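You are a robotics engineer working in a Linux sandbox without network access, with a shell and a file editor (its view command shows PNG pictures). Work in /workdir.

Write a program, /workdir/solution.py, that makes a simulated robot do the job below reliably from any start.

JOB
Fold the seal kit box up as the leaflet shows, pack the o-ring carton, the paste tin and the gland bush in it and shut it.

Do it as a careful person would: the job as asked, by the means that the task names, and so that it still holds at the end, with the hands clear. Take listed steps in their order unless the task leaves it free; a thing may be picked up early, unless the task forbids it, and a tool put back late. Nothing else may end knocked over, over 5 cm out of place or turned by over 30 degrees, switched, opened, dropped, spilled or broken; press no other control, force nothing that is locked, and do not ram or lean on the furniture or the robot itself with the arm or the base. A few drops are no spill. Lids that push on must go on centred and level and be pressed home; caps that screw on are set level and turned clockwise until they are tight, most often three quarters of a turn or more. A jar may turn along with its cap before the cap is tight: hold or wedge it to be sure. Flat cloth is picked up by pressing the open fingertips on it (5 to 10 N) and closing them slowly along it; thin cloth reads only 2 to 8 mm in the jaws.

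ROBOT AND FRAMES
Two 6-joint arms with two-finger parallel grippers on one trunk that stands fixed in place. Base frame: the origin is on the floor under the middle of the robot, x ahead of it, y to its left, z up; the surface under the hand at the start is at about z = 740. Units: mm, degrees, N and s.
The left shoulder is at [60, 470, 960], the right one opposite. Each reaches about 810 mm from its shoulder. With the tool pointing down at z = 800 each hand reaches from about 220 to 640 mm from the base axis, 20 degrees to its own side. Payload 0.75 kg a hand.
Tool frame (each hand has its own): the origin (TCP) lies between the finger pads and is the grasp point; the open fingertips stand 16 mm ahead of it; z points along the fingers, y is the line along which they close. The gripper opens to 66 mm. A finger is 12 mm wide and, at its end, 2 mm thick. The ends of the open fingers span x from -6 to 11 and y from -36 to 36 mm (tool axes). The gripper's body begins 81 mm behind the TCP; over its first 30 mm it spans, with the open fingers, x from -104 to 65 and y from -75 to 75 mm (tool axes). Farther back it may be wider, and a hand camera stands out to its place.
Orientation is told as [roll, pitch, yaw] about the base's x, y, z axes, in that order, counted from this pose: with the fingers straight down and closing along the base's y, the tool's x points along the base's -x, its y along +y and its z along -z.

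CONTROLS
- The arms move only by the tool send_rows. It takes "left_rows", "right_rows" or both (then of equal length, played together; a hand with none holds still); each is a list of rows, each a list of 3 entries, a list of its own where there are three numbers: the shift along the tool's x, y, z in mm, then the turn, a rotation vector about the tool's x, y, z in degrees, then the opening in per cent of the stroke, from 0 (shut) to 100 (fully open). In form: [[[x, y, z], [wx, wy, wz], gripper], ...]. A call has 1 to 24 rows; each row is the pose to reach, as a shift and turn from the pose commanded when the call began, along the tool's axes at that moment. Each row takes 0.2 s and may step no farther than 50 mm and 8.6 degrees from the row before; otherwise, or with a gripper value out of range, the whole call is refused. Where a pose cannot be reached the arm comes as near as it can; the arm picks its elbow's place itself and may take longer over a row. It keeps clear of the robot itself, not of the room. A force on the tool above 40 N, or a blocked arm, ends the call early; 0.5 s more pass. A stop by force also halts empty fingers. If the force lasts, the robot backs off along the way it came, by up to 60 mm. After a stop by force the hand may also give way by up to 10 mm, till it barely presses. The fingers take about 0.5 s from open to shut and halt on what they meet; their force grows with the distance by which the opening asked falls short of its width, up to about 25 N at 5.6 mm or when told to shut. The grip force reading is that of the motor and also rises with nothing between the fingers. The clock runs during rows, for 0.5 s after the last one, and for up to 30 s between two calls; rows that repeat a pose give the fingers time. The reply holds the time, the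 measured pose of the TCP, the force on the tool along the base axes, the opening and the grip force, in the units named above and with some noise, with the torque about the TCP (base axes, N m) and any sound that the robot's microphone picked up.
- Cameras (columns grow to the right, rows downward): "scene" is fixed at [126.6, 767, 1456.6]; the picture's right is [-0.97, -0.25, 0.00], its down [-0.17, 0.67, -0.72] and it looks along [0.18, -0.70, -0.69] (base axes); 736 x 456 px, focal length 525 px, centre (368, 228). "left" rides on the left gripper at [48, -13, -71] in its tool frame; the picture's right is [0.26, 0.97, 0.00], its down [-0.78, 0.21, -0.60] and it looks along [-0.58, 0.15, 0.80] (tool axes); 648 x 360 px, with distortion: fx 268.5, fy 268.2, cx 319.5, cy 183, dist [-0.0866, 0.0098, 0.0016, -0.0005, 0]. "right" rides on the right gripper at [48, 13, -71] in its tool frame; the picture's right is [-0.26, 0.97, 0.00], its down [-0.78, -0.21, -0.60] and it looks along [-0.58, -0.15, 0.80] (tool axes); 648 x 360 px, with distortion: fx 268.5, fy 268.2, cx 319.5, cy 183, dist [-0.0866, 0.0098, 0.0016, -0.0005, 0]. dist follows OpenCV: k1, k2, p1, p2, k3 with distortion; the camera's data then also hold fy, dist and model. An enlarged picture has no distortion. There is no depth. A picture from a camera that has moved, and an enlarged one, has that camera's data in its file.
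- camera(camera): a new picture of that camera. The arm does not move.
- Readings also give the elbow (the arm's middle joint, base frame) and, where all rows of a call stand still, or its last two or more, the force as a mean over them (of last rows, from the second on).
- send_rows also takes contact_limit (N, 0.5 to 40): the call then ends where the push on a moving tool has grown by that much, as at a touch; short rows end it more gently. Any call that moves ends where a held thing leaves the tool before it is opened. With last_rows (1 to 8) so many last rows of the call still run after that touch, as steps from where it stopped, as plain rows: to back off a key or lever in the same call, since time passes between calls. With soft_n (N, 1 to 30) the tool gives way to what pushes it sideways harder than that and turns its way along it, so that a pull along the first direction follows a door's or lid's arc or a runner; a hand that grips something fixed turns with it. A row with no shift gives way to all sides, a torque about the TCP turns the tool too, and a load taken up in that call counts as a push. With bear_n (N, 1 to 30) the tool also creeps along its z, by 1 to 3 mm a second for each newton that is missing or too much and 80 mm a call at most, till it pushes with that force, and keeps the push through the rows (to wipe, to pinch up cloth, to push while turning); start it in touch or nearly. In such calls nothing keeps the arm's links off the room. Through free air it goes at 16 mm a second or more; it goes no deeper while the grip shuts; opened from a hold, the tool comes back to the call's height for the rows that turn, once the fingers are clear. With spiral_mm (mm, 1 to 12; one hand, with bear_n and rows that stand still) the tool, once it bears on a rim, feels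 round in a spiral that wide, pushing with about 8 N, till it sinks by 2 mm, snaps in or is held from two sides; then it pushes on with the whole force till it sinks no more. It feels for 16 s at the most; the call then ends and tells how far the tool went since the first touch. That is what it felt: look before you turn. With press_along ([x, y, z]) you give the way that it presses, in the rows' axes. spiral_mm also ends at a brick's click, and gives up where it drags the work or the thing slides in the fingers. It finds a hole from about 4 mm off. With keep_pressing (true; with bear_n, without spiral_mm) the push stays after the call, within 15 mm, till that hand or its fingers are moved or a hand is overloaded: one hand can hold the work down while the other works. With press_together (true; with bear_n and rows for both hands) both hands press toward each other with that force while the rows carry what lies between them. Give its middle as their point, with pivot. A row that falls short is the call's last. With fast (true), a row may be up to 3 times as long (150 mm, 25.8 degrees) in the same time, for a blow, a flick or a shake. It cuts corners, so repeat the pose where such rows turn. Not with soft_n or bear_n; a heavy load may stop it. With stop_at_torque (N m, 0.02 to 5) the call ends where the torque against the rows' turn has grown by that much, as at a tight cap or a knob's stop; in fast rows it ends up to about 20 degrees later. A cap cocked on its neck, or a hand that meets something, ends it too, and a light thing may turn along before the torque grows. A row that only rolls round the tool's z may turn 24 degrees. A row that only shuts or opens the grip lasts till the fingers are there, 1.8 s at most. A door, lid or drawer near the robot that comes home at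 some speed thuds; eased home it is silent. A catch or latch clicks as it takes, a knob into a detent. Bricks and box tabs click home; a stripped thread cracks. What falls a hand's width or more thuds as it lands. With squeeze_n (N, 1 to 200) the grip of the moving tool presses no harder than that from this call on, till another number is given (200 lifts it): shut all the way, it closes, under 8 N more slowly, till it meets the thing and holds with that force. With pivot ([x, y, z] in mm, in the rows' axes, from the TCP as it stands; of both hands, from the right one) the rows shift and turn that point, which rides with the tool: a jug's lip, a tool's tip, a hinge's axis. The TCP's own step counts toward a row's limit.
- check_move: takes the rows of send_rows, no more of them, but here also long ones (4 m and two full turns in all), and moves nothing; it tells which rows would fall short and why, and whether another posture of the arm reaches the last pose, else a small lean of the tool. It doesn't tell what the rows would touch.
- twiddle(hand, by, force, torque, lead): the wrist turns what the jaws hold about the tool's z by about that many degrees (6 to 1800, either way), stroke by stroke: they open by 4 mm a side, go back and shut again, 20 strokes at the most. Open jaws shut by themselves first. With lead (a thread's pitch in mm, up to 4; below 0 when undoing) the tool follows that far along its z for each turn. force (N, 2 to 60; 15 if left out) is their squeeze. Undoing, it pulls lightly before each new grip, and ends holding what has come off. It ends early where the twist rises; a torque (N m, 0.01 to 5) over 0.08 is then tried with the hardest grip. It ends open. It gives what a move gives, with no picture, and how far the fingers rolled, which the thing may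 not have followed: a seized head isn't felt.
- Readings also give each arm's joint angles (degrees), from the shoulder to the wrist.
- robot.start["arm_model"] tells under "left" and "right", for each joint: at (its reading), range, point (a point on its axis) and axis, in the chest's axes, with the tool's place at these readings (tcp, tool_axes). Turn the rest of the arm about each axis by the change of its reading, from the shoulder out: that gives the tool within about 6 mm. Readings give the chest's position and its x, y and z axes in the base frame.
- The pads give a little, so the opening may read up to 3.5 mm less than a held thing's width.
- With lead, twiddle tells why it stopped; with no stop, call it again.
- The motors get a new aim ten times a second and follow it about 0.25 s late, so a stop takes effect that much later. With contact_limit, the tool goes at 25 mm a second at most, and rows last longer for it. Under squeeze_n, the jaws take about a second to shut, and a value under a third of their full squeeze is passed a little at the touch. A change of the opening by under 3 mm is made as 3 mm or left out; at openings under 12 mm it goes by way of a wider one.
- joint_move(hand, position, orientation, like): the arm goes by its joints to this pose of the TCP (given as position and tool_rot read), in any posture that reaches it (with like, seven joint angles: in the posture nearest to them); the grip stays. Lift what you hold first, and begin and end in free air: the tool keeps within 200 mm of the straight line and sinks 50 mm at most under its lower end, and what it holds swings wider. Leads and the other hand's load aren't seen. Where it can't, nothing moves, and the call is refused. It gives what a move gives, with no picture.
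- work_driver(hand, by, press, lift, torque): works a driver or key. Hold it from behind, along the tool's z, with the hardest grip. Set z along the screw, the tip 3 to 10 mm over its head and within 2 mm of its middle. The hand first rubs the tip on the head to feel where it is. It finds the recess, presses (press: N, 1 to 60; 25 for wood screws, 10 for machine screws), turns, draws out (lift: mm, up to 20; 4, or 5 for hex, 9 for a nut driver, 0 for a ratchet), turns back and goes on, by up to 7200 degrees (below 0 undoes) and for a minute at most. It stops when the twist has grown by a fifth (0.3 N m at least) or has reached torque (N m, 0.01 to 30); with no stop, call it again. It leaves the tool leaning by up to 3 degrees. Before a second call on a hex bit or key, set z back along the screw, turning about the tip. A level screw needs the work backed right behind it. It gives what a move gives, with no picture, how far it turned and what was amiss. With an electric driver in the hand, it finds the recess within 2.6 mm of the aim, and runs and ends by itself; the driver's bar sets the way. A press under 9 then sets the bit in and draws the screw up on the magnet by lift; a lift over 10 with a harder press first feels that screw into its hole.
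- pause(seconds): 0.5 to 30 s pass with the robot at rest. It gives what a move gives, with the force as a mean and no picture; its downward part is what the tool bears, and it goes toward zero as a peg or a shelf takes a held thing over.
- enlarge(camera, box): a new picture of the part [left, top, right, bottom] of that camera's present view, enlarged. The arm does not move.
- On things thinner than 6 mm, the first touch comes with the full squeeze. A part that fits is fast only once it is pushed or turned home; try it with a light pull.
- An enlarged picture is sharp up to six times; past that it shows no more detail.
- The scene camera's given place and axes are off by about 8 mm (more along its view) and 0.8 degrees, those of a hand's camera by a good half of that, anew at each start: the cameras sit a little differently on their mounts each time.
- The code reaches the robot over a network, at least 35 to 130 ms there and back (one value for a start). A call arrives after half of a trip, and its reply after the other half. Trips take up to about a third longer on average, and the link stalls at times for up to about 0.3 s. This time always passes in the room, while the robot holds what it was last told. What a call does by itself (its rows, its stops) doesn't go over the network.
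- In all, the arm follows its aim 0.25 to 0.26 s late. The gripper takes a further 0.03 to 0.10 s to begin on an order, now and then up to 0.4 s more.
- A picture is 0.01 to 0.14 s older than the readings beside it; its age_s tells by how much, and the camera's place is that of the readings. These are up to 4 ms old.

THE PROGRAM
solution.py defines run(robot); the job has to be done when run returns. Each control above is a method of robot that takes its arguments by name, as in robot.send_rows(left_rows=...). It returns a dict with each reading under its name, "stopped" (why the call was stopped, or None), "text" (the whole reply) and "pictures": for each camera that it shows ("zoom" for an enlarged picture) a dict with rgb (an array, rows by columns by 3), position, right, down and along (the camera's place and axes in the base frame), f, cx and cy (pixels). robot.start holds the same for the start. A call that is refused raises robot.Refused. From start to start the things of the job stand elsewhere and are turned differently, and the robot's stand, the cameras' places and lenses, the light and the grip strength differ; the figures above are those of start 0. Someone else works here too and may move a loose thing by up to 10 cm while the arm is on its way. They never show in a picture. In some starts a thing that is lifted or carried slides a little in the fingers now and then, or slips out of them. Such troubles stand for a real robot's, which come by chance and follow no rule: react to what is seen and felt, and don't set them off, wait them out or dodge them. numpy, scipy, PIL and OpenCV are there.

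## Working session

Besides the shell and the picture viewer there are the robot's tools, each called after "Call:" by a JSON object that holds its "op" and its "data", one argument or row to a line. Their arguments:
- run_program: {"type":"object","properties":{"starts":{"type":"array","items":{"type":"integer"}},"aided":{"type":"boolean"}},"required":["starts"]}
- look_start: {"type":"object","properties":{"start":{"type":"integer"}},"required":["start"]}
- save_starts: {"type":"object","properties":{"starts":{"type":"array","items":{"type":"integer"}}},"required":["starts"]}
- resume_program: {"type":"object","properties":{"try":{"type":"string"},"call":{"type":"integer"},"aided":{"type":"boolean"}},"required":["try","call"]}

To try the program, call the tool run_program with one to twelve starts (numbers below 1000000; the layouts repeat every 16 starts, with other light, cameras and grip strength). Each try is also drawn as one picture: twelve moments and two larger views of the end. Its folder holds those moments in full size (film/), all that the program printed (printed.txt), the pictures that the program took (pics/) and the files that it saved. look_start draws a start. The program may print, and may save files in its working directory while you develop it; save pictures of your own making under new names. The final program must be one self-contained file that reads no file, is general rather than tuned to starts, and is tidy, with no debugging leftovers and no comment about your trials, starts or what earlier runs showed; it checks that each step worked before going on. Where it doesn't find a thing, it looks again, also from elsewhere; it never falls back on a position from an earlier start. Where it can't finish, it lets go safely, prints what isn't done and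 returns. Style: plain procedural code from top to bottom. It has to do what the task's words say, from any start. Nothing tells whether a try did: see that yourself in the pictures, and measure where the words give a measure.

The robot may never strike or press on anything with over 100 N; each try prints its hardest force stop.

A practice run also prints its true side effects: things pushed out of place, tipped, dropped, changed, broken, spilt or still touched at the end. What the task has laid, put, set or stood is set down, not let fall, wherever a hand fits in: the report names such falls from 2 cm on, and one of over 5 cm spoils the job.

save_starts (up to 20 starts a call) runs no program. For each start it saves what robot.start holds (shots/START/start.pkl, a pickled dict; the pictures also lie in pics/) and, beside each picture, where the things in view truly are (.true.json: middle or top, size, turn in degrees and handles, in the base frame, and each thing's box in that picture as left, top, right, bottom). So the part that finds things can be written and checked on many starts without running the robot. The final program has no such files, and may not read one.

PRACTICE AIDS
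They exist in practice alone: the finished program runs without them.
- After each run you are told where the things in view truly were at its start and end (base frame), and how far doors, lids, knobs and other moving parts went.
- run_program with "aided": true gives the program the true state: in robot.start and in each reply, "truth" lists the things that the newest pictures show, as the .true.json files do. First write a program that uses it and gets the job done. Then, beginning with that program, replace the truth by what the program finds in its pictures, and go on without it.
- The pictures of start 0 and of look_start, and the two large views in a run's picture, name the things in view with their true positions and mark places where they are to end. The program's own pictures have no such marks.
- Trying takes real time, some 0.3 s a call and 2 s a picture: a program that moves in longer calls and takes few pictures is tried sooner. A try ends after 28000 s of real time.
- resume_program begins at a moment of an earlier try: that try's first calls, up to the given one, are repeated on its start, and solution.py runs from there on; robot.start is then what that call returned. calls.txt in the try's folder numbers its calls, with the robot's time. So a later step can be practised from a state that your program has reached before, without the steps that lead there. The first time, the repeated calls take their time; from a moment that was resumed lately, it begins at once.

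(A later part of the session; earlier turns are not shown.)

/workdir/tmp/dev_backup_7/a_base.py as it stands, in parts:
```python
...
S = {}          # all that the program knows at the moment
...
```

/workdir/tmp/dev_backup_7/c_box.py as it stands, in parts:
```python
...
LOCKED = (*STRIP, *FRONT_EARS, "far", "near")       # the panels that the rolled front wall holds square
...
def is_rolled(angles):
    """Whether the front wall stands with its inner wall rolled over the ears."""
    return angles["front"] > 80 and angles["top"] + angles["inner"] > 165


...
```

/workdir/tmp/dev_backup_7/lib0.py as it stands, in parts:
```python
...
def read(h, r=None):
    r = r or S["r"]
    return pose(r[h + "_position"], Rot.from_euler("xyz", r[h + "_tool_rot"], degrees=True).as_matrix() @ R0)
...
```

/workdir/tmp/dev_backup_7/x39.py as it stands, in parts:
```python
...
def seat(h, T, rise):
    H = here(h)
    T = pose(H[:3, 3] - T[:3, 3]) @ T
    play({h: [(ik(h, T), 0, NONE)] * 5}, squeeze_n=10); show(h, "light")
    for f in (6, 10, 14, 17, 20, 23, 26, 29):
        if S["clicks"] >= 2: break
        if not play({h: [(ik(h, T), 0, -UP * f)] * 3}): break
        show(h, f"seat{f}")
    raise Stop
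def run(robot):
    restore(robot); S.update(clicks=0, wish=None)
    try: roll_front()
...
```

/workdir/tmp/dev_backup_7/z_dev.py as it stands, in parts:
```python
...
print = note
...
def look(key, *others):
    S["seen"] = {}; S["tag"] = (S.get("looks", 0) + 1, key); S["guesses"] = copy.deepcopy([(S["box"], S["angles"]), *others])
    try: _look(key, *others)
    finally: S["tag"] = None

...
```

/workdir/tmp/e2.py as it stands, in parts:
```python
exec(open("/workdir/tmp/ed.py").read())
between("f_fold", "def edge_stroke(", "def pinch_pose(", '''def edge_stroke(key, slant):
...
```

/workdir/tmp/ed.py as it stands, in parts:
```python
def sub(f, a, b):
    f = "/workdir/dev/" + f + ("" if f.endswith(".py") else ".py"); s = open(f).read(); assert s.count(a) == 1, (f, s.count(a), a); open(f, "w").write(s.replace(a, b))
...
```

```bash
cd /workdir; cat dev/h_front.py
```

```text
# ---------------------------------------------------------------- the front wall

INSIDE_SPOTS = [(0, 20), (-30, 30), (30, 30), (0, 45), (-30, 50)]
# Ways of pressing on top of the double wall, as place, tilt and cant: alone, and beside the hand that holds it.
RIDGE_MIDDLE = [(0, tilt, 0) for tilt in (0, 12, -12, 22, -22)]
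RIDGE_ENDS = [(-s * 68, s * tilt, cant) for cant in (0, -14) for tilt in (30, 40, 50) for s in (1, -1)]


def strip_angles():
    return np.array([S["angles"][k] for k in STRIP])


def on_strip(angles, u, radius, out=0.0):
    """In the box's frame: a point off the inner wall's outer face, at a distance from its crease."""
    return tf(panel_poses(np.eye(4), dict(zip(STRIP, angles)))["inner"], [u, -139.4 - radius, -out])


def across(point, tilt, hold, finger, width):
    """Pose astride the front wall, tilted outward, with the outer (1) or inner (-1) fingertip at a point of the box."""
    return jaw(S["box"] @ pose(NONE, rz(-90)), rz(90) @ point, -tilt, hold, finger, width)


def plan_strip(poses, width, tilts, spots, suits=lambda last: True):
    """The right hand's way of doing a run of poses, and the left hand's hold on the floor meanwhile."""
    things = [(s, 2) for s in box_shape(STRIP, True)] + [(s, 3) for s in item_shapes()]
    for cant, tilt, u, side in product((0, 14, -14, 26, -26), tilts, spots, (1, -1)):
        qs = postures("right", poses(u, tilt, (side, cant)), width, things)
        holder = qs and suits(fk("right", qs[-1])) and plan_holder("left", INSIDE_SPOTS, swept("right", qs, width))
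        if holder:
            return u, tilt, (side, cant), holder
    return None


def plan_ridge(hands, ways, things=()):
    """A hand and its postures above and on the double wall, for pressing on it with shut fingers."""
    things = [*things, *neighbours(STRIP + FRONT_EARS)]
    for (u, tilt, cant), h, side in product(ways, hands, (1, -1)):
        T = S["box"] @ tip_at([u, -77, 54 + SKIN], ry(-tilt) @ rx(cant) @ lean(0, 0, 90 * side))
        qs = postures(h, [raised(T, 25), T], 0, things)
        if qs:
            return h, qs
    return None


def plan_help(T):
    """How the left hand can press on the double wall while the right one holds it shut at a pose."""
    qs = postures("right", [T, raised(T, 60)], 27)
    return qs and plan_ridge(["left"], RIDGE_ENDS, swept("right", qs, 27))


def raise_front():
    """With a finger under its end, swing the front strip up against the sides."""
    start = strip_angles()

    def at(u, tilt, hold, share, out=0.0):
        bent = start + (np.array([93, 16, 16]) - start) * [min(1.0, share * 1.15), share, share]
        edge, slope = on_strip(bent, u, 51.2, out), max(bent.sum(), 90 - tilt)
        under = min(20.0, (on_strip(start, u, 51.2)[2] - 4) / sin(max(start.sum(), 90 - tilt)))
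        return across(edge + under * np.array([0, cos(slope), -sin(slope)]), tilt, hold, 1, 66)

    def before(*way):
        return pose(-24 * S["box"][:3, 1]) @ at(*way, 0)

    def poses(*way):
        return [raised(before(*way), 35), before(*way)] + [at(*way, s) for s in (0, 0.3, 0.6, 1)]
    *way, holder = with_room(lambda: plan_strip(poses, 66, (40, 48, 30), (0, -25, 25, -50, 50)))
    h = "right"
    hold_down("left", holder, 27)
    go(h, ik(h, raised(before(*way), 35)), 100)
    settle(h)
    play({h: through(h, [before(*way)] + [at(*way, s) for s in np.linspace(0, 1, 17)])})
    note("raised", tr())
    take_readings(S["robot"].pause(seconds=15))
    play({h: through(h, [at(*way, s) for s in np.linspace(1, 0.5, 7)] + [at(*way, 0.5, 10), at(*way, 0.5, 10) @ pose([0, 0, -35])])})
    lift_off("left")
    S["angles"]["front"] = 50.0
    look("front", (S["box"], dict(S["angles"], front=start[0])))


def astride(u, tilt, hold, stage):
    """Pose and opening of the hand as it sinks over the double wall, from stage 0 to 3."""
    width, height, share = (np.interp(stage, range(4), k) for k in ([30, 27, 27, 26], [45, 38, 26, 15], [1, 0.8, 0.3, 0]))
    return across(np.array([u, np.interp(stage, [0, 1], [-90, -81]), height - width * sin(tilt * share)]), tilt * share, hold, 1, width), width


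def start_roll(poses, width):
    """Hold the floor down and bring the right hand to the first of some poses; tell its way of doing them."""
    def plan():
        return plan_strip(lambda *way: poses(*way) + [astride(*way, s)[0] for s in range(4)], 34, (24,), (0, 20, -20), plan_help)
    *way, holder = with_room(plan)
    hold_down("left", holder, 28)
    go("right", ik("right", poses(*way)[0]), width / 0.66)
    return way


def roll_front():
    """The inner finger rolls the inner wall over the ears while the outer one backs the front wall."""
    h, start = "right", strip_angles()
    knots = np.array([start, [91, *start[1:] + 5], [91, max(45, start[1] + 10), start[2] + 14], [91, 90, start[2] + 20]])

    def over(u, tilt, hold, stage, out=0.0):
        bent = [np.interp(stage, range(4), k) for k in knots.T]
        return across(on_strip(bent, u, 12, out + np.interp(stage, [0, 0.8, 1, 2], [16, 6, 4, 2])), tilt, hold, -1, 34)

    way = start_roll(lambda *way: [raised(over(*way, 0, 12), 45)] + [over(*way, s) for s in range(4)], 34)
    play({h: through(h, [over(*way, 0, 12)] + [over(*way, s) for s in np.linspace(0, 1, 8)], step=8)})
    finger = [4.5, -way[2][0] * 17, 16]
    S[h]["trim"] = -UP * max(0, here(h)[2, 3] - aimed(h)[2, 3] - 1)
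    show(h, "over", finger)
    for stage, force in zip((1.2, 1.5, 1.8, 2.1, 2.4, 2.7, 3, 3, 3, 3), (6, 9, 11, 12, 13, 14, 16, 19, 22, 25)):
        push = S["box"][:3, :3] @ rx(np.interp(stage, [1, 2, 3], [45, 18, 5])) @ (-UP * force)
        play({h: [(ik(h, over(*way, stage)), 34 / 0.66, push)] * 2})
        show(h, f"f{force}", finger)
        if tf(inv(S["box"]) @ here(h), finger)[2] < 46:
            break
    seat(h, way, force / 2)


def roll_again():
    """With the outer finger behind its ridge, bring a front wall that has sprung half open upright, and roll it anew."""
    h, start = "right", S["angles"]["front"]

    def behind(u, tilt, hold, angle, out=0.0):
        ridge, slope = tf(panel_poses(np.eye(4), {"front": angle})["front"], [u, -133, -out]), max(angle, 50)
        return across(ridge + 14 * np.array([0, cos(slope), -sin(slope)]), 40, hold, 1, 66)

    def before(*way):
        return pose(-18 * S["box"][:3, 1]) @ behind(*way, start)

    way = start_roll(lambda *way: [raised(before(*way), 45), before(*way), behind(*way, start), behind(*way, 93)], 66)
    play({h: through(h, [before(*way)] + [behind(*way, a) for a in np.linspace(start, 93, 9)], step=8)})
    show(h, "upright")
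    for share in np.linspace(0, 1, 9)[1:]:
        width, tilt = 66 - 38 * share, 40 - 21 * share
        T = across(np.array([way[0], -80.5, 39 - 10 * share]), tilt, way[2], 1, width)
        play({h: [(ik(h, T), width / 0.66, -UP * 6 * share)] * 2})
        show(h, "again")
    seat(h, way, 5, 1)


def clamp(h, way):
    """Sink the fingers deep astride the double wall and shut them, lifting till its tabs clear the floor; tell whether it closed."""
    T, width = astride(*way, 3)
    for force in (0, 5, 10, 14, 18, 22):
        play({h: [(ik(h, T), (width - 1) / 0.66, -UP * force)] * 3})
        show(h, f"sink{force}")
        if tf(inv(S["box"]) @ here(h), TIP)[2] < 21:
            break
    for rise in (3, 7, 11, 15, 19, 23):
        play({h: [(ik(h, raised(T, rise)), 0, UP * rise / 3)] * 3}, squeeze_n=200)
        show(h, f"up{rise}")
        if S[h]["width"] < 9.5:
            return S[h]["width"] > 5
    return False


def bear_on_ridge(h, qs):
    """Press on top of the double wall, and harder if its tabs have not clicked yet."""
    go(h, qs[0], 0)
    play({h: through(h, [raised(fk(h, qs[1]), 10)], step=6)})
    settle(h)
    for force in (0, 5, 10, 15, 20, 24, 28):
        play({h: [(qs[1], 0, -UP * force)] * 3})
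        show(h, f"ridge{force}")
    for force in (30, 32, 34):
        if S["clicks"] < 2:
            take_readings(S["robot"].pause(seconds=8))
            play({h: [(qs[1], 0, -UP * force)] * 3})
            show(h, f"ridge{force}")


def seat(h, way, push, first=0):
    """Clamp the double wall, and hold it shut while the left hand presses its tabs home."""
    for stages in np.linspace(first, 3, 13)[1:].reshape(4, 3):
        play({h: [(ik(h, T), (w - 1) / 0.66, -UP * np.interp(s, [0, 1, 3], [push, 3, 0])) for s in stages for T, w in [astride(*way, s)]]})
        show(h, "down")
    astride_it = tf(inv(S["box"]) @ here(h), TIP)[2] < 42
    if astride_it and any(clamp(h, way) for _ in range(3)):
        T = pose(here(h)[:3, 3], aimed(h)[:3, :3])
        play({h: [(ik(h, T), 0, NONE)] * 5 + [(ik(h, T), 0, -UP * 6)] * 3}, squeeze_n=10)
        show(h, "seat")
        S["angles"].update(dict.fromkeys(STRIP, 89.7))
        plan = plan_help(astride(*way, 3)[0])
        if plan:
            lift_off("left")
            bear_on_ridge(*plan)
    let_go(h, 27, 60)
    take_readings(S["robot"].pause(seconds=15))
    show("left", "held")
    lift_off("left")
    look_at_roll()


def look_at_roll():
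    """See whether the double wall stands or has sprung open."""
    sprung = [(S["box"], dict(S["angles"], front=55.0, top=top, inner=30.0)) for top in (5.0, 45.0)]
    S["angles"].update(dict.fromkeys(LOCKED, 89.7))
    look("inner", *sprung)
    if is_rolled(S["angles"]):
        S["angles"].update(dict.fromkeys(LOCKED, 89.7))
    else:
        S["clicks"] = 0


def press_ridge():
    """Press once more on a double wall that stands, but has not clicked."""
    h, qs = with_room(lambda: plan_ridge(HANDS[::-1], RIDGE_MIDDLE))
    park(OTHER[h])
    bear_on_ridge(h, qs)
    take_readings(S["robot"].pause(seconds=15))
    lift_off(h)
    look_at_roll()
```

```bash
cd /workdir; cat dev/k_job.py dev/i_lid.py
```

```text
# ---------------------------------------------------------------- the job

def fold_sides():
    flat = [key for key in ("far", "near") if S["angles"][key] < 80]
    if len(flat) == 2 and not plan_stroke("far") and plan_stroke("near"):
        flat.reverse()
    for i, key in enumerate(flat):
        S["wish"] = {"near": (395, 200, 3), "far": (370, 210, 5)}[key] if i else None
        fold(key, overfold, 149, 85)
        mark(key)


def fold_ears():
    S["wish"] = (370, 210, 5)
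    for key in ("far back ear", "near back ear", *FRONT_EARS):
        fold(key, fold_ear, 148, 80)


def fold_front():
    presses = 0
    for _ in range(10):
        angles = S["angles"]
        if is_rolled(angles):
            if S["clicks"] >= 2 or presses == 2:
                return
            press_ridge()
            presses += 1
        elif angles["top"] + angles["inner"] > 65 and angles["front"] > 20:
            mark("sprung")
            S["wish"] = (345, 60, 20)
            roll_again()
        elif angles["front"] < 35:
            start_crease("inner")
            mark("started")
            raise_front()
        else:
            mark("raised")
            S.update(wish=(345, 60, 20), clicks=0)
            roll_front()
    raise Failed("the double wall's tabs do not click home")


def fold_back():
    S["wish"] = (390, 70, 3)
    for _ in range(4):
        if floor_tilt() > 25:
            return
        rock((96, 56))
    raise Failed("the back wall's crease does not set")


def fold_lid_flaps():
    for key, peak, least in (("far wing", 148, 85), ("near wing", 150, 85), ("flap", 130, 70)):
        fold(key, overfold, peak, least)
        mark(key)


def pack_all():
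    for _ in range(3):
        if floor_tilt() > 5:
            rock((0,))
    if floor_tilt() > 5:
        raise Failed("the tray does not lie flat")
    for name in ITEMS:
        pack(name)
        mark(name)


def shut_box():
    for _ in range(4):
        shut_lid()
        if is_shut():
            return
        if S["angles"]["back"] + S["angles"]["lid"] > 173:
            look_at_lid(False)
    raise Failed("the lid does not stay shut")


STEPS = (("finding the box", find_blank), ("finding the things", find_things), ("folding the sides up", fold_sides),
         ("folding the ears in", fold_ears), ("rolling the front wall", fold_front), ("folding the back wall up", fold_back),
         ("folding the wings and the flap in", fold_lid_flaps), ("packing", pack_all), ("shutting the lid", shut_box))


def withdraw():
    """Let go of whatever the hands hold or press on, and take them away."""
    for h in HANDS:
        try:
            if here(h)[2, 3] < TABLE + 170:
                let_go(h, min(66, S[h]["width"] + 20))
            park(h)
        except (Failed, S["robot"].Refused) as trouble:
            print(trouble)


def do_step(step):
    """Do a step, starting it anew from a fresh look if it goes wrong; tell what went wrong last, if it was not done."""
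    for attempt in range(3):
        try:
            if attempt and step is not find_blank:
                look("floor")
            return step()
        except (Failed, S["robot"].Refused) as trouble:
            reason = str(trouble)
            note("TROUBLE", reason)
            S.update(wish=None, spare=0)
            withdraw()
    return reason


def run(robot):
    begin(robot)
    for i, (_, step) in enumerate(STEPS):
        reason = do_step(step)
        if reason:
            print(f"Stopped because {reason}. Not done: {', '.join(name for name, _ in STEPS[i:])}.")
            return
    withdraw()
    print("The box is folded, packed and shut.")


# ---------------------------------------------------------------- the back wall and the lid

def plan_rock(turns):
    """A hold on the double front wall with which the tray can be turned about the back wall's crease."""
    for cant in (0, 14, -14, 26, -26):
        for h in HANDS:
            for u in (0, -35, 35):
                for side in (1, -1):
                    T = across(np.array([u, -78, 26]), 0, (side, cant), 1, 0)
                    grasp = inv(S["box"]) @ T
                    things = [(s, 4) for s in item_shapes()]
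                    ends = [rocked(S["box"], a) @ grasp @ pose([0, 0, -50]) for a in (0, turns[-1])]
                    way = np.concatenate([np.linspace(a, b, 6) for a, b in zip((0, *turns), turns)])
                    if postures(h, [rocked(S["box"], a) @ grasp for a in way], 10, things) and postures(h, ends, 34, things):
                        return h, grasp
    return None


def rock(tilts):
    """Take the tray by its double wall and turn it about the back wall's crease, which is kept down on the table.

    With two tilts, it is held at the first till the crease sets, and then eased back to the second."""
    turns = np.array(tilts) - floor_tilt()
    h, grasp = with_room(lambda: plan_rock(turns))
    start = S["box"]
    crease = tf(start, [0, 81.6, 0])

    def rows(a, b, force):
        poses = [rocked(start, c) @ grasp for c in np.linspace(a, b, int(abs(b - a) / 4) + 2)]
        return [(ik(h, T), 0, np.r_[-UP * force, np.cross(crease - tf(T, TIP), -UP * force) / 1000]) for T in poses]

    park(OTHER[h])
    go(h, ik(h, start @ grasp @ pose([0, 0, -50])), 34 / 0.66)
    play({h: through(h, [start @ grasp @ pose([0, 0, -35])], step=8)})
    settle(h)
    play({h: through(h, [start @ grasp], step=7) + [(ik(h, start @ grasp), 0, NONE)] * 4}, squeeze_n=200)
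    note("rock: width", S[h]["width"], tr())
    if 5 < S[h]["width"] < 14 and play({h: rows(0, turns[0], 3)}) and len(turns) > 1:
        take_readings(S["robot"].pause(seconds=20))
        note("held", S[h]["width"], tr())
        play({h: rows(*turns, 1)})
        S["angles"]["back"] = 40.0
    note("rocked", S[h]["width"], tr())
    let_go(h, 34, 50)
    flat, tipped = footing(), rocked(footing(), max(S["angles"]["back"], 20))
    S["box"], other = (tipped, flat) if tilts[-1] else (flat, tipped)
    look("back", (other, S["angles"]))


def on_lid(back, lid, out=3.0):
    """In the box's frame: a point off the lid's outer face, near its front."""
    return tf(panel_poses(np.eye(4), {"back": back, "lid": lid})["lid"], [0, 257, -out])


def on_flap(lid, flap, out=3.0, radius=31):
    """In the box's frame: a point off the flap's outer face, with the back wall upright."""
    return tf(panel_poses(np.eye(4), {"back": 90, "lid": lid, "flap": flap})["flap"], [0, 286 + radius, -out])


def plan_shut():
    """The left hand's way of pushing the lid over, and the right hand's hold on the front wall and way of tucking the flap."""
    back, lid, flap = (S["angles"][k] for k in ("back", "lid", "flap"))
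    stages = [(back, lid, 30), (back, lid, 14), (max(back, 60), lid, 6), (88, lid + 6, 4), (90, max(lid, 30)), (90, 56),
              (90, 66), (90, 73), (90, 80), (90, 90)]
    tucks = [on_flap(56, min(flap, 90), 30), on_flap(56, min(flap, 90), 12),
             on_flap(56, 113), on_flap(66, 116), on_flap(73, 116), on_flap(78, 112, 3, 23)]
    things = [(s, 3) for s in item_shapes()]
    for tilt, other in ((0, 0), (12, 0), (-12, 0), (0, 12), (0, -12), (12, 12), (-12, -12), (22, 12), (-22, -12)):
        for side in (1, -1):
            poses = [S["box"] @ tip_at(on_lid(*stage), ry(-tilt) @ rx(-cant) @ lean(0, 0, 90 * side))
                     for stage, cant in zip(stages, (50, 50, 48, 42, 40, 38, 38, 38, 38, 25))]
            qs = postures("left", poses, 0, things)
            for turned in (1, -1) if qs else ():
                T = jaw(S["box"], [0, -81, 54 + SKIN], other, (turned, 40), 1, 0)
                pushes = [tip_at(tf(S["box"], p), T[:3, :3]) for p in tucks]
                hold = postures("right", [raised(T, 25), T], 0, things + swept("left", qs[4:6], 0))
                if hold and all(postures("right", [P], 0, things + swept("left", [q], 0)) for P, q in zip(pushes, [qs[5]] * 2 + qs[5:])):
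                    return poses, hold, pushes
    return None


def shut_lid():
    """The left hand pushes the lid over while the right one holds the front wall, and then tucks the flap in behind it."""
    poses, hold, pushes = with_room(plan_shut)
    h, o = "left", "right"
    park(h)
    go(o, hold[0], 0)
    play({o: through(o, [raised(fk(o, hold[1]), 7)], step=6)})
    settle(o)
    play({o: [(hold[1], 0, -UP * f) for f in (0, 0, 4, 8, 12, 12)]})
    show(o, "hold")
    go(h, ik(h, poses[0]), 0)
    settle(h)
    for T, force in zip(poses[1:6], (0, 0, 0, 1, 2)):
        play({h: through(h, [T], step=8, push=-UP * force)})
        show(h, "lid", TIP)
    wings_in = is_down(h, poses[5], 12)
    if not wings_in:
        play({h: through(h, poses[4:0:-1], step=8)})
    lift_off(o)
    home = wings_in and tuck_flap(h, o, poses[6:9], pushes) and press_home(h, poses[-1])
    lift_off(h)
    show(h, "off", TIP)
    look_at_lid(home)


def is_down(h, T, within):
    """Whether a hand that presses the lid has sunk to a pose."""
    return here(h)[2, 3] - T[2, 3] < within


def tuck_flap(h, o, poses, pushes):
    """One hand bends the flap in while the other lowers the lid; tell whether the flap went in behind the front wall."""
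    play({o: through(o, pushes[:2], step=8)})
    show(o, "before", TIP)
    play({o: through(o, pushes[2:3], step=4)})
    show(o, "tucked", TIP)
    for T, P in zip(poses, pushes[3:]):
        A, B = aimed(h), aimed(o)
        play({h: [(ik(h, blend(A, T, s)), 0, -2 * UP) for s in np.linspace(0, 1, 6)[1:]],
              o: [(ik(o, blend(B, P, s)), 0, NONE) for s in np.linspace(0, 1, 6)[1:]]})
        show(h, "down", TIP)
        if not is_down(h, T, 12):
            break
    lift_off(o)
    show(h, "free", TIP)
    return is_down(h, poses[-1], 6)


def press_home(h, T):
    """Press the lid down and keep it there till its creases set; tell whether it went home."""
    push = S["box"][:3, :3] @ [0, -0.15, -1]
    for force in (2, 5, 9, 14, 19, 24):
        moving = play({h: through(h, [T], step=5, push=force * push) + [(ik(h, T), 0, force * push)] * 2})
        show(h, f"home{force}", TIP)
        if not moving or not is_down(h, T, 12):
            return False
    take_readings(S["robot"].pause(seconds=20))
    show(h, "held", TIP)
    return is_down(h, T, 4)


def look_at_lid(home):
    """See whether the lid is down or has sprung open."""
    before = S["angles"]
    guesses = [dict(before, back=88.5, lid=92.0, flap=87.0), dict(before, back=80.0, lid=70.0), before, dict(before, back=52.0, lid=45.0)]
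    S["angles"] = guesses.pop(0 if home else -1)
    look("lid", *[(S["box"], angles) for angles in guesses])


def is_shut():
    """Whether the lid lies level on the tray, with nothing of what is packed to be seen."""
    angles, middle = S["angles"], S["box"][:2, 3]
    if angles["back"] < 80 or angles["back"] + angles["lid"] < 173 or min(angles[k] for k in family("lid")) < 60:
        return False
    views = survey("right", middle, 300) + survey("left", middle, 300)
    scores = [seek(name, views, np.r_[middle - 90, middle + 90])[1] for name in list(ITEMS)[:2] if views]
    note("shut?", scores, tr())
    return max(scores, default=0) < 0.2
```

```bash
cd /workdir; cat dev/d_track.py; grep -n "clicks" dev/[a-k]_*.py
```

```text
# ---------------------------------------------------------------- following the box as it is folded

KEYS = list(PANELS)
CHANCE = 0.42       # the strength that an edge has to pass to speak for a guess


def make_edges():
    """Points on the panels' outlines: the panel's number, the point, the outward normal, and the number of the crease or -1."""
    found = []
    for key, point, normal, off in zip(*rim_points(5.0)):
        on = [k for k in KEYS[1:] if off < 3 and key in (k, PANELS[k][0]) and abs(np.cross(np.r_[PANELS[k][2], 0], point - np.r_[PANELS[k][1], 0])[2]) < 1.5]
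        found.append((KEYS.index(key), point * [1, 1, 0.5], normal, KEYS.index(on[0]) if on else -1))
    return [np.array(column) for column in zip(*found)]


def make_faces():
    """For each panel, a map in steps of 1 mm of where it is."""
    faces = np.zeros((len(KEYS), 540, 290), np.uint8)
    for face, key in zip(faces, KEYS):
        cv2.fillPoly(face, [np.round(np.array(PANELS[key][3]) + [145, 200]).astype(np.int32)], 1)
    return np.array([cv2.erode(face, np.ones((3, 3))) for face in faces])


EDGES, FACES = make_edges(), make_faces()


def family(key):
    """A panel with all that hang on it."""
    return [key] + [k for child in KEYS if PANELS[child][0] == key for k in family(child)]


def stacked(box, angles):
    poses = panel_poses(box, angles)
    return np.array([poses[k] for k in KEYS])


def placed(poses, panels, points):
    return np.einsum("nij,nj->ni", poses[panels, :3, :3], points) + poses[panels, :3, 3]


def edges_in_sight(view, box, angles, keys=KEYS):
    """The edge points of some panels that a camera sees: their panels' numbers, and their places and outward normals on them."""
    poses, folds = stacked(box, angles), np.array([angles[k] for k in KEYS] + [0.0])
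    use = np.isin(EDGES[0], [KEYS.index(k) for k in keys if k not in FRONT_EARS or not is_rolled(angles)]) & ((EDGES[3] < 0) | (folds[EDGES[3]] > 30))
    panels, points, normals, creases = (column[use] for column in EDGES)
    frames = np.linalg.inv(poses)
    eyes = frames[:, :3, :3] @ view["pose"][:3, 3] + frames[:, :3, 3]
    sight = eyes[panels] - points
    face = np.sign(sight[:, 2:])
    points = points + face * UP * np.where((creases >= 0) | ((sight * normals).sum(1) < 0), 1.5, -1.2)[:, None]
    points = points + normals * np.where(face > 0, -1.5, 1.0) * np.tan(np.radians(folds[creases].clip(0, 100) / 2))[:, None]
    world = placed(poses, panels, points)
    local = world @ frames[:, :3, :3].transpose(0, 2, 1) + frames[:, None, :3, 3]
    rays = eyes[:, None] - local
    share = (CARD / 2 - local[..., 2]) / (rays[..., 2] + 1e-6)
    x, y = ((local[..., i] + share * rays[..., i] + shift).clip(0, size).round().astype(int) for i, shift, size in ((0, 145, 289), (1, 200, 539)))
    hidden = (FACES[np.arange(len(KEYS))[:, None], y, x] > 0) & (share > 0.002) & (share < 1)
    seen = ~hidden.any(0) & past_platform(view, world)
    return panels[seen], points[seen], normals[seen]


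def with_slopes(view):
    """The view with its camera's pose, and with how fast brightness and brownness change across its picture."""
    rgb, brown = balanced(view), brownness(view)
    slopes = [cv2.Sobel(image, cv2.CV_32F, *way) / 8 for image in (np.log(rgb[..., 0] + 0.05), brown) for way in ((1, 0), (0, 1))]
    free = cv2.erode(view["free"].astype(np.float32), np.ones((7, 7)))
    return dict(view, pose=camera_pose(view), slopes=np.dstack(slopes), where=np.dstack([free, cv2.dilate(brown, np.ones((7, 7)))]))


def edge_lines(view, poses, edges):
    """Where edge points lie in a picture, and the directions across their edges."""
    panels, points, normals = edges
    p, ahead = (project(view, view["pose"], placed(poses, panels, P)) for P in (points, points + np.cross(UP, normals)))
    n = (ahead - p) @ [[0, 1], [-1, 0]]
    return p, n / (np.linalg.norm(n, axis=1)[:, None] + 1e-9)


def edge_strength(view, p, n, shifts):
    """How much the picture has of an edge of card at each shift along each line, from 0 to 1, and whether it shows the place."""
    pixels = p[:, None] + n[:, None] * shifts[:, None]
    slopes, where = sample(view["slopes"], pixels), sample(view["where"], pixels)
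    across = np.abs((slopes.reshape(*pixels.shape[:2], 2, 2) * n[:, None, None]).sum(3)).sum(2)
    strength = cv2.GaussianBlur(across, (9, 1), 2.0, borderType=cv2.BORDER_REPLICATE) * where[..., 0] * where[..., 1]
    return strength / (strength + 0.04), where[..., 0] > 0.99


def support(views, box, angles, keys=KEYS, slack=2.0):
    """How many edge points of some panels the pictures bear out, and how many they show."""
    borne = shown = 0
    for view in views:
        edges = edges_in_sight(view, box, angles, keys)
        if len(edges[0]):
            strength, free = edge_strength(view, *edge_lines(view, stacked(box, angles), edges), np.arange(-slack, slack + 0.1, 0.5))
            free = free.all(1)
            borne, shown = borne + strength[free].max(1).sum(), shown + free.sum()
    return borne, shown


def merit(views, box, angles, keys=KEYS):
    borne, shown = support(views, box, angles, keys)
    return borne - CHANCE * shown


def clearness(views, keys=KEYS):
    """The share of some panels' edges that the pictures bear out."""
    borne, shown = support(views, S["box"], S["angles"], keys)
    return borne / shown if shown > 8 else 1.0


def seek_angle(views, key, doubt):
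    """Set a panel to the angle that the pictures bear out best; each degree of change has to be worth the doubt."""
    tipped, now = key == "back" and floor_tilt() > 5, S["angles"][key]
    states = [(rocked(footing(), a) if tipped else S["box"], {**S["angles"], key: a})
              for a in (now, *np.arange(-35 if "ear" in key else 0, 125, 2.5))]
    S["box"], S["angles"] = max(states, key=lambda state: merit(views, *state, KEYS if tipped else family(key)) -
                                doubt * min(abs(state[1][key] - now), 30))


def seek_place(views, reach, turn):
    """Shift the box to where the pictures bear its edges out best."""
    ticks, best = np.arange(-reach, reach + 1, 2.0), []
    shifts = np.stack(np.meshgrid(ticks, ticks, [0]), -1).reshape(-1, 3)
    for yaw in np.arange(-turn, turn + 0.1, 1.0):
        box, total = pose(S["box"][:3, 3], rz(yaw) @ S["box"][:3, :3]), 0
        for view in views:
            edges, poses = edges_in_sight(view, box, S["angles"]), stacked(box, S["angles"])
            p, n = edge_lines(view, poses, edges)
            rates = np.stack([((edge_lines(view, pose(e) @ poses, edges)[0] - p) * n).sum(1) for e in np.eye(3)[:2]], 1)
            steps = np.arange(-3 * reach, 3 * reach + 0.1, 0.5)
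            strength, free = edge_strength(view, p, n, steps)
            index = (2 * (rates @ shifts[:, :2].T + 3 * reach)).round().astype(int).clip(0, len(steps) - 1)
            total = total + np.take_along_axis((cv2.dilate(strength, np.ones((1, 5))) - CHANCE) * free, index, 1).sum(0)
        best.append((total.max(), pose(shifts[total.argmax()]) @ box))
    S["box"] = max(best, key=lambda b: b[0])[1]


def fit_box(views, spreads):
    """Refine the box's pose and angles, and the cameras' poses with them, on the edges found near where they should be."""
    start, tilt, before = footing(), floor_tilt(), dict(S["angles"])
    spread = np.r_[10, 10, 4, spreads, np.tile(np.repeat([0.6, 0.15], 3), len(views))]
    x = np.zeros(len(spread))

    def state(x):
        angles = {"floor": 0.0, **{k: before[k] + d for k, d in zip(KEYS[1:], x[3:])}}
        box = rocked(start @ pose([*x[:2], 0], rz(x[2])), (tilt > 5) * (tilt + angles["back"] - before["back"]))
        return box, angles, [dict(view, pose=view["pose"] @ delta(y)) for view, y in zip(views, x[len(KEYS) + 2:].reshape(-1, 6))]

    for reach in (6, 5, 4, 3):
        box, angles, posed = state(x)
        found = []
        for view in posed:
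            edges = edges_in_sight(view, box, angles)
            p, n = edge_lines(view, stacked(box, angles), edges)
            shifts = np.arange(-reach - 1, reach + 1.1, 0.5)
            strength, free = edge_strength(view, p, n, shifts)
            shift, best = best_shift(strength, shifts, 1.5 * reach)
            good = free.all(1) & (best > 0.35)
            found.append((edges[0][good], edges[1][good], (p + n * shift[:, None])[good], n[good]))

        def misses(x):
            box, angles, posed = state(x)
            poses = stacked(box, angles)
            return np.concatenate([((project(view, view["pose"], placed(poses, panels, points)) - targets) * n).sum(1) * 1.5 / reach
                                   for view, (panels, points, targets, n) in zip(posed, found)])
        x = refine(misses, x, spread, 0.6, 1)[0]
    S["box"], S["angles"], views[:] = state(x)


def track(views, key, box, angles):
    """From a guess, find the box's state in pictures: how well it explains them, how clear they are, and the state."""
    S["box"], S["angles"], views = box, dict(angles), list(views)
    free = [k for k in KEYS[1:] if k not in LOCKED or not is_rolled(angles)]
    seek_place(views, 12, 4)
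    for k in free:
        if k != "top" and (k == key or clearness(views, [k]) < 0.55):
            seek_angle(views, k, 0.15 * (k != key))
    fit_box(views, [15 if k == key and k in free else 3 if k in free else 0.1 for k in KEYS[1:]])
    angles = {k: 0.0 if a < 6 and angles[k] == 0 and k != key else max(a, -35 if "ear" in k else 0) for k, a in S["angles"].items()}
    return merit(views, S["box"], angles), clearness(views), S["box"], angles


# For each view of the box: the hand, and the swings, tilts and rolls from which it may look.
BOX_VIEWS = (("left", [(0, -10, 0), (0, 21, 180), (0, 0, 0), (0, 10, 0)]),
             ("left", [(swing, tilt, 0) for tilt in (20, 12, 30) for swing in (0, -20, 20)]),
             ("right", [(0, 15, 0), (0, 25, 0), (20, 30, 0), (0, 40, 0), (-20, 40, 0)]))


def view_box(h, ways, key, whole=False):
    """A list with a picture of the floor and a panel, enlarged unless the whole view is asked for; empty if none can be taken."""
    poses = panel_poses(S["box"], S["angles"])
    keys = {"floor", key, *(STRIP if key in STRIP else ("lid", "flap") if key in family("back") else ())}
    points = np.vstack([tf(poses[k], SLABS[k][2]) for k in keys])
    park(OTHER[h])
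    if not view_from(h, np.r_[(points.min(0) + points.max(0))[:2] / 2, TABLE + 20], 330, ways):
        return []
    around = np.vstack([points + d for d in ([25, 25, 50], [-25, -25, 0], [25, -25, 0], [-25, 25, 50])])
    return [with_slopes(take_picture(h, None if whole else around))]


def look(key, *others):
    """See where the box is and how its panels stand, one above all; others are poses and angles that it may have instead."""
    guesses, more = [(S["box"], S["angles"]), *others], []
    for attempt in range(3):
        start, views = (S["box"], S["angles"]), []
        for h, ways in BOX_VIEWS:
            views += view_box(h, ways, key) if len(views) < 2 + attempt else []
        fits = [track(views, key, *guess) for guess in guesses + more] if views else [(0, 0, *start)]
        slid = pose(max(fits, key=lambda fit: fit[0])[2][:3, 3] * [1, 1, 0] - start[0][:3, 3] * [1, 1, 0])
        if others and key != "back" and np.linalg.norm(slid[:2, 3]) > 6:
            fits += [track(views, key, slid @ box, angles) for box, angles in guesses]
        _, clear, box, angles = max(fits, key=lambda fit: fit[0])
        note("fits", key, len(views), [(round(float(f[0])), round(float(f[1]), 2)) for f in fits])
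        S["box"], S["angles"] = start
        if clear > np.clip(S["clearness"] - 0.07, 0.63, 0.68) - 0.02 * attempt:
            shift_box(box)
            S.update(angles=angles, clearness=clear)
            note_truth(key)
            return
        for view in view_box(*BOX_VIEWS[0], "floor", True):
            more = [(match_box(view, match_box(view, box, angles, 130, 45), angles, 40, 9), angles) for box, angles in guesses]
            shift_box(more[0][0])
    raise Failed("the box was lost from sight")
dev/a_base.py:173:    S["clicks"] += sum(line.count("click") for line in reply["text"].split("\n") if line.startswith("heard"))
dev/a_base.py:188:             fixtures=UNSEEN_FIXTURES, spare=0, berth=8, clicks=0, clearness=0.75)
dev/h_front.py:168:        if S["clicks"] < 2:
dev/h_front.py:204:        S["clicks"] = 0
dev/k_job.py:26:            if S["clicks"] >= 2 or presses == 2:
dev/k_job.py:40:            S.update(wish=(345, 60, 20), clicks=0)
```

```bash
cd /workdir; cp -r dev tmp/dev_backup_8; cat > tmp/e90.py <<'EOF'
exec(open("/workdir/tmp/ed.py").read())
sub("h_front.py", '''    """See whether the double wall stands or has sprung open."""
    sprung = [(S["box"], dict(S["angles"], front=55.0, top=top, inner=30.0)) for top in (5.0, 45.0)]
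    S["angles"].update(dict.fromkeys(LOCKED, 89.7))
    look("inner", *sprung)
    if is_rolled(S["angles"]):
''', '''    """See whether the double wall stands or has sprung open, which it cannot once both tabs have clicked."""
    latched = S["clicks"] >= 2
    sprung = [(S["box"], dict(S["angles"], front=55.0, top=top, inner=30.0)) for top in (5.0, 45.0) if not latched]
    S["angles"].update(dict.fromkeys(LOCKED, 89.7))
    look("inner", *sprung)
    if latched or is_rolled(S["angles"]):
''')
sub("k_job.py", '''            if S["clicks"] >= 2 or presses == 2:
                return
''', '''            if S["clicks"] >= 2:
                return
            if presses == 2:
                print("The double wall stands, but its tabs were not both heard to click.")
                return
''')
EOF
cat tmp/ed.py; python3 tmp/e90.py; cat dev/a_base.py
```

```text
def sub(f, a, b):
    f = "/workdir/dev/" + f + ("" if f.endswith(".py") else ".py"); s = open(f).read(); assert s.count(a) == 1, (f, s.count(a), a); open(f, "w").write(s.replace(a, b))
def between(f, a, b, new):
    """Replace from the line starting with a up to (not including) b."""
    f = "/workdir/dev/" + f + ("" if f.endswith(".py") else ".py"); s = open(f).read(); assert s.count(a) == 1, (f, s.count(a), a)
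    i = s.index(a); j = s.index(b, i + 1) if b else len(s); open(f, "w").write(s[:i] + new + s[j:])
import re
from itertools import islice, product

import numpy as np
import cv2
from scipy.spatial.transform import Rotation

HANDS = ("left", "right")
SIDE = {"left": -1.0, "right": 1.0}
OTHER = {"left": "right", "right": "left"}
TABLE = 740.0
UP = np.array([0, 0, 1.0])
R0 = np.diag([-1.0, 1.0, -1.0])
S = {}          # all that the program knows at the moment


class Failed(Exception):
    """A step could not be done."""


# ---------------------------------------------------------------- geometry

def unit(v):
    v = np.asarray(v, float)
    return v / np.linalg.norm(v)


def sin(a):
    return np.sin(np.radians(a))


def cos(a):
    return np.cos(np.radians(a))


def rx(a):
    return np.array([[1, 0, 0], [0, cos(a), -sin(a)], [0, sin(a), cos(a)]])


def ry(a):
    return np.array([[cos(a), 0, sin(a)], [0, 1, 0], [-sin(a), 0, cos(a)]])


def rz(a):
    return np.array([[cos(a), -sin(a), 0], [sin(a), cos(a), 0], [0, 0, 1]])


def rv(v):
    """Rotation matrix of a rotation vector in degrees."""
    return cv2.Rodrigues(np.radians(np.asarray(v, float)))[0]


def vr(R):
    return Rotation.from_matrix(R).as_rotvec(degrees=True)


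def pose(p, R=np.eye(3)):
    T = np.eye(4)
    T[:3, :3], T[:3, 3] = R, p
    return T


def inv(T):
    return pose(-T[:3, :3].T @ T[:3, 3], T[:3, :3].T)


def tf(T, P):
    return np.asarray(P, float) @ T[:3, :3].T + T[:3, 3]


def delta(x):
    return pose(x[:3], rv(x[3:6]))


def yaw_of(T):
    return np.degrees(np.arctan2(T[1, 0], T[0, 0]))


def blend(A, B, s):
    return pose(A[:3, 3] * (1 - s) + B[:3, 3] * s, A[:3, :3] @ rv(vr(A[:3, :3].T @ B[:3, :3]) * s))


def apart(A, B):
    """Distance and angle between two poses."""
    c = (np.trace(A[:3, :3].T @ B[:3, :3]) - 1) / 2
    return np.linalg.norm(A[:3, 3] - B[:3, 3]), np.degrees(np.arccos(np.clip(c, -1, 1)))


def lean(bearing, tilt, roll=0.0):
    """Tool whose wrist leans toward the bearing; at roll 0 the hand camera is on the under side."""
    return rz(bearing) @ ry(tilt) @ rz(180 + roll) @ R0


# ---------------------------------------------------------------- the arms

TOOL = np.array([[0, 0, 1.0], [0, 1, 0], [-1, 0, 0]])
UPPER, FORE, HAND = np.hypot(60, 300), 300.0, 199.8
LIMITS = np.array([[-175, 175], [-104, 70], [2, 178], [-169, 169], [-105, 126], [-169, 169.0]])
FRICTION = np.array([0.24, 0.62, 0.5, 0.2, 0.15, 0.25])     # degrees by which a joint trails its aim
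SOFTNESS = np.array([0.78, 0.24, 0.255, 1.11, 0.715, 1.1])      # degrees by which it gives to 1 N m
NONE = np.zeros(3)


def chain(h, q):
    """Tool pose, and a point and the axis of every joint."""
    s = SIDE[h]
    shoulder = np.array([60, -470 * s, 960.0])
    R1 = rz(s * q[0])
    elbow = shoulder + R1 @ ry(q[1]) @ [60, 0, 300]
    R3 = R1 @ ry(q[1] + q[2] - 90)
    wrist = elbow + R3[:, 0] * FORE
    R4 = R3 @ rx(s * q[3])
    R6 = R4 @ ry(q[4]) @ rx(s * q[5])
    points = np.array([shoulder, shoulder, elbow, wrist, wrist, wrist])
    axes = np.array([[0, 0, s], R1[:, 1], R1[:, 1], s * R3[:, 0], R4[:, 1], s * R6[:, 0]])
    base = S[h]["base"]
    return base @ pose(wrist + R6[:, 0] * HAND, R6 @ TOOL), tf(base, points), axes @ base[:3, :3].T


def fk(h, q):
    return chain(h, q)[0]


def ik(h, T, near=None):
    """Joint angles for a tool pose, with the wrist nearest to a given posture; None if out of reach."""
    s, T = SIDE[h], inv(S[h]["base"]) @ T
    d = T[:3, 3] - T[:3, 2] * HAND - [60, -470 * s, 960]
    L = np.linalg.norm(d)
    if not 100 < L < UPPER + FORE - 0.05:
        return None
    q0 = s * np.degrees(np.arctan2(d[1], d[0]))
    up = np.degrees(np.arctan2(np.hypot(d[0], d[1]), d[2]) - np.arccos((UPPER**2 + L * L - FORE**2) / (2 * UPPER * L)))
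    q1 = up - np.degrees(np.arctan2(60, 300))
    q2 = up + 180 - np.degrees(np.arccos((UPPER**2 + FORE**2 - L * L) / (2 * UPPER * FORE))) - q1
    M = (rz(s * q0) @ ry(q1 + q2 - 90)).T @ T[:3, :3] @ TOOL.T
    a, b, c = np.degrees([np.arctan2(M[1, 0], -M[2, 0]), np.arccos(np.clip(M[0, 0], -1, 1)), np.arctan2(M[0, 1], M[0, 2])])
    both = (np.array([[q0, q1, q2, s * a, b, s * c], [q0, q1, q2, s * a + 180, -b, s * c + 180]]) + 180) % 360 - 180
    if near is None:
        return both[0]
    return both[np.abs(both - near)[:, 3:5].sum(1).argmin()]


def sag(h, q):
    """Degrees by which each joint gives under the arm's own weight."""
    T, points, axes = chain(h, q)
    torque = np.zeros(6)
    for last, at, kg in ((1, points[1] + 0.65 * (points[2] - points[1]), 0.8),
                         (2, points[2] + 0.55 * (points[3] - points[2]), 0.75),
                         (5, tf(T, [-8, 0, -125]), 0.75)):
        r = at - points[:last + 1]
        torque[:last + 1] += 0.0062 * kg * (r[:, 0] * axes[:last + 1, 1] - r[:, 1] * axes[:last + 1, 0])
    return torque * SOFTNESS


def strain(h, q, push):
    """Degrees by which each joint has to be sent past its place for the fingertips to push with a force (and torque)."""
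    T, points, axes = chain(h, q)
    torque = np.cross(tf(T, [4, 0, 16]) - points, push[:3]) / 1000 + (push[3:] if len(push) > 3 else 0)
    return (torque * axes).sum(1) * SOFTNESS


def read_pose(h, reply):
    return pose(reply[h + "_position"], Rotation.from_euler("xyz", reply[h + "_tool_rot"], degrees=True).as_matrix() @ R0)


def take_readings(reply):
    for h in HANDS:
        rough = np.delete(np.array(reply[h + "_joint angles"], float), 2)
        q = ik(h, S[h]["base"] @ read_pose(h, reply), rough)
        S[h]["q"] = rough if q is None else q
        S[h]["width"] = reply[h + "_width"]
        S[h]["force"] = np.array(reply[h + "_contact_force"], float)
    S["clicks"] += sum(line.count("click") for line in reply["text"].split("\n") if line.startswith("heard"))


def here(h):
    """Where the tool truly is."""
    return fk(h, S[h]["q"] + S[h]["offset"])


def aimed(h):
    """Where the tool was last sent."""
    return fk(h, S[h]["aim"])


def begin(robot):
    S.update(robot=robot, box=pose([360, 130, TABLE]), angles=dict.fromkeys(PANELS, 0.0), items={}, picks={},
             fixtures=UNSEEN_FIXTURES, spare=0, berth=8, clicks=0, clearness=0.75)
    for h in HANDS:
        picture = robot.start["pictures"][h]
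        lens = dict({k: picture[k] for k in ("f", "fy", "cx", "cy", "dist")}, size=picture["rgb"].shape[1::-1])
        S[h] = {"offset": np.zeros(6), "mount": np.zeros(6), "base": np.eye(4), "lens": lens,
                "seat": inv(read_pose(h, robot.start)) @ given_pose(picture)}
    take_readings(robot.start)
    for h in HANDS:
        rebase(h)
        S[h]["grip"] = min(100.0, S[h]["width"] / 0.66)


def rebase(h):
    """Work out the pose that the motors were told from the pose where the free arm has come to rest."""
    arm = S[h]
    arm.update(told=fk(h, arm["q"] - sag(h, arm["q"])), aim=arm["q"] + arm["offset"], drag=np.zeros(6), past=np.zeros(6),
               push=NONE, trim=NONE, unsure=False)


def follow(targets, resume, **options):
    """Send the motors through poses and openings. A stop makes the robot forget what it was told."""
    steps = {h: [(S[h]["told"], None)] for h in targets}
    for i in range(max(map(len, targets.values()))):
        now = {h: t[min(i, len(t) - 1)] for h, t in targets.items()}
        parts = int((np.array([apart(steps[h][-1][0], now[h][0]) for h in now]) / [45, 8.4]).max()) + 1
        for h, (T, grip) in now.items():
            steps[h] += [(blend(steps[h][-1][0], T, (k + 1) / parts), grip) for k in range(parts)]
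    for first in range(0, len(steps[h]) - 1, 24):
        rows = {}
        for h in steps:
            start = inv(steps[h][first][0])
            moves = [(start @ T, grip) for T, grip in steps[h][first + 1:first + 25]]
            rows[h + "_rows"] = [[T[:3, 3].tolist(), vr(T[:3, :3]).tolist(), min(float(grip), 100.0)] for T, grip in moves]
            S[h]["told"] = steps[h][first + len(moves)][0]
        reply = S["robot"].send_rows(**rows, **options)
        take_readings(reply)
        if reply["stopped"]:
            note("stopped:", reply["stopped"])
            row = re.search(r"row (\d+)", reply["stopped"])
            rest = {h: steps[h][first + int(row[1]):] if row and h in steps else [(S[h]["told"], S[h]["grip"])] for h in HANDS}
            again = resume > 0 and row and "left the tool" in reply["stopped"]
            for h in HANDS:
                arm, touching = S[h], np.any(S[h]["push"])
                if not again:
                    rebase(h)
                arm.update(told=fk(h, arm["q"] - (0.3 if touching else 1) * sag(h, arm["q"])), unsure=True)
            return bool(again) and follow(rest, resume - 1, **options)
    return True


def play(paths, resume=3, **options):
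    """Run rows, given for each hand as (true joint angles, opening, push); sag and friction are made up for."""
    targets = {h: [] for h in paths}
    for h, path in paths.items():
        arm = S[h]
        for q, grip, push in path:
            if q is None:
                raise Failed(f"the {h} hand cannot reach where it has to go")
            past = strain(h, q, push)
            arm["drag"] = np.clip(arm["drag"] + (q + past - arm["aim"] - arm["past"]) / (0.3 * FRICTION), -1, 1)
            arm.update(aim=q, grip=grip, push=push, past=past)
            targets[h].append((pose(arm["trim"]) @ fk(h, q + past - arm["offset"] - sag(h, q) + FRICTION * arm["drag"]), grip))
    return follow(targets, resume, **options)


def through(h, poses, grip=None, step=12.0, start=None, push=NONE):
    """Rows along straight lines through the poses."""
    grip = S[h]["grip"] if grip is None else grip
    q = S[h]["aim"] if start is None else start
    A, rows = fk(h, q), []
    for B in poses:
        far, turn = apart(A, B)
        n = int(max(1, np.ceil(far / step), np.ceil(turn / 5.5)))
        for i in range(n):
            q = ik(h, blend(A, B, (i + 1) / n), q)
            if q is None:
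                raise Failed(f"the {h} hand cannot reach where it has to go")
            rows.append((q, grip, np.asarray(push, float)))
        A = B
    return rows


def swing(h, postures, grip=None):
    """Rows along straight lines in joint space through the postures."""
    grip = S[h]["grip"] if grip is None else grip
    a, rows = S[h]["aim"], []
    for b in postures:
        Ts = [fk(h, a + (b - a) * s) for s in np.linspace(0, 1, 13)]
        most = max(max(far / 32, turn / 6.3) for far, turn in map(apart, Ts, Ts[1:]))
        n = int(max(1, np.ceil(12 * most)))
        rows += [(a + (b - a) * (i + 1) / n, grip, NONE) for i in range(n)]
        a = b
    return rows


def catch_up(h):
    """After a stop, or a row that the robot has cut short, work out anew what the free arm was told, and bring it to its aim.

    If it was cut short near the robot's platform, that is given a wider berth from then on."""
    arm, target = S[h], S[h]["aim"]
    far, turn = apart(here(h), aimed(h))
    if arm["unsure"] or far > 9 or turn > 3.5:
        note("catch up", h, arm["unsure"], round(far, 1), round(turn, 1))
        if far > 18 and not arm["unsure"] and distance(tf(here(h), PALM[2]), PLATFORM) < 60:
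            S["berth"] = min(20, S["berth"] + 4)
        arm.update(told=fk(h, arm["q"] - sag(h, arm["q"]) + FRICTION * arm["drag"]), aim=arm["q"] + arm["offset"], trim=NONE, unsure=False)
        play({h: swing(h, [target]) + [(target, arm["grip"], NONE)] * 2})


def settle(h):
    """Make up, till the next move through free air, for what the free hand has come to rest off its aim."""
    catch_up(h)
    arm, target = S[h], S[h]["aim"]
    for within in (2.0, 3.0, 3.0):
        miss = here(h)[:3, 3] - fk(h, target)[:3, 3]
        if np.linalg.norm(miss) < within:
            return
        arm.update(trim=arm["trim"] - 0.85 * miss, aim=(target + arm["q"] + arm["offset"]) / 2)
        play({h: [(target, arm["grip"], NONE)] * 3})
```

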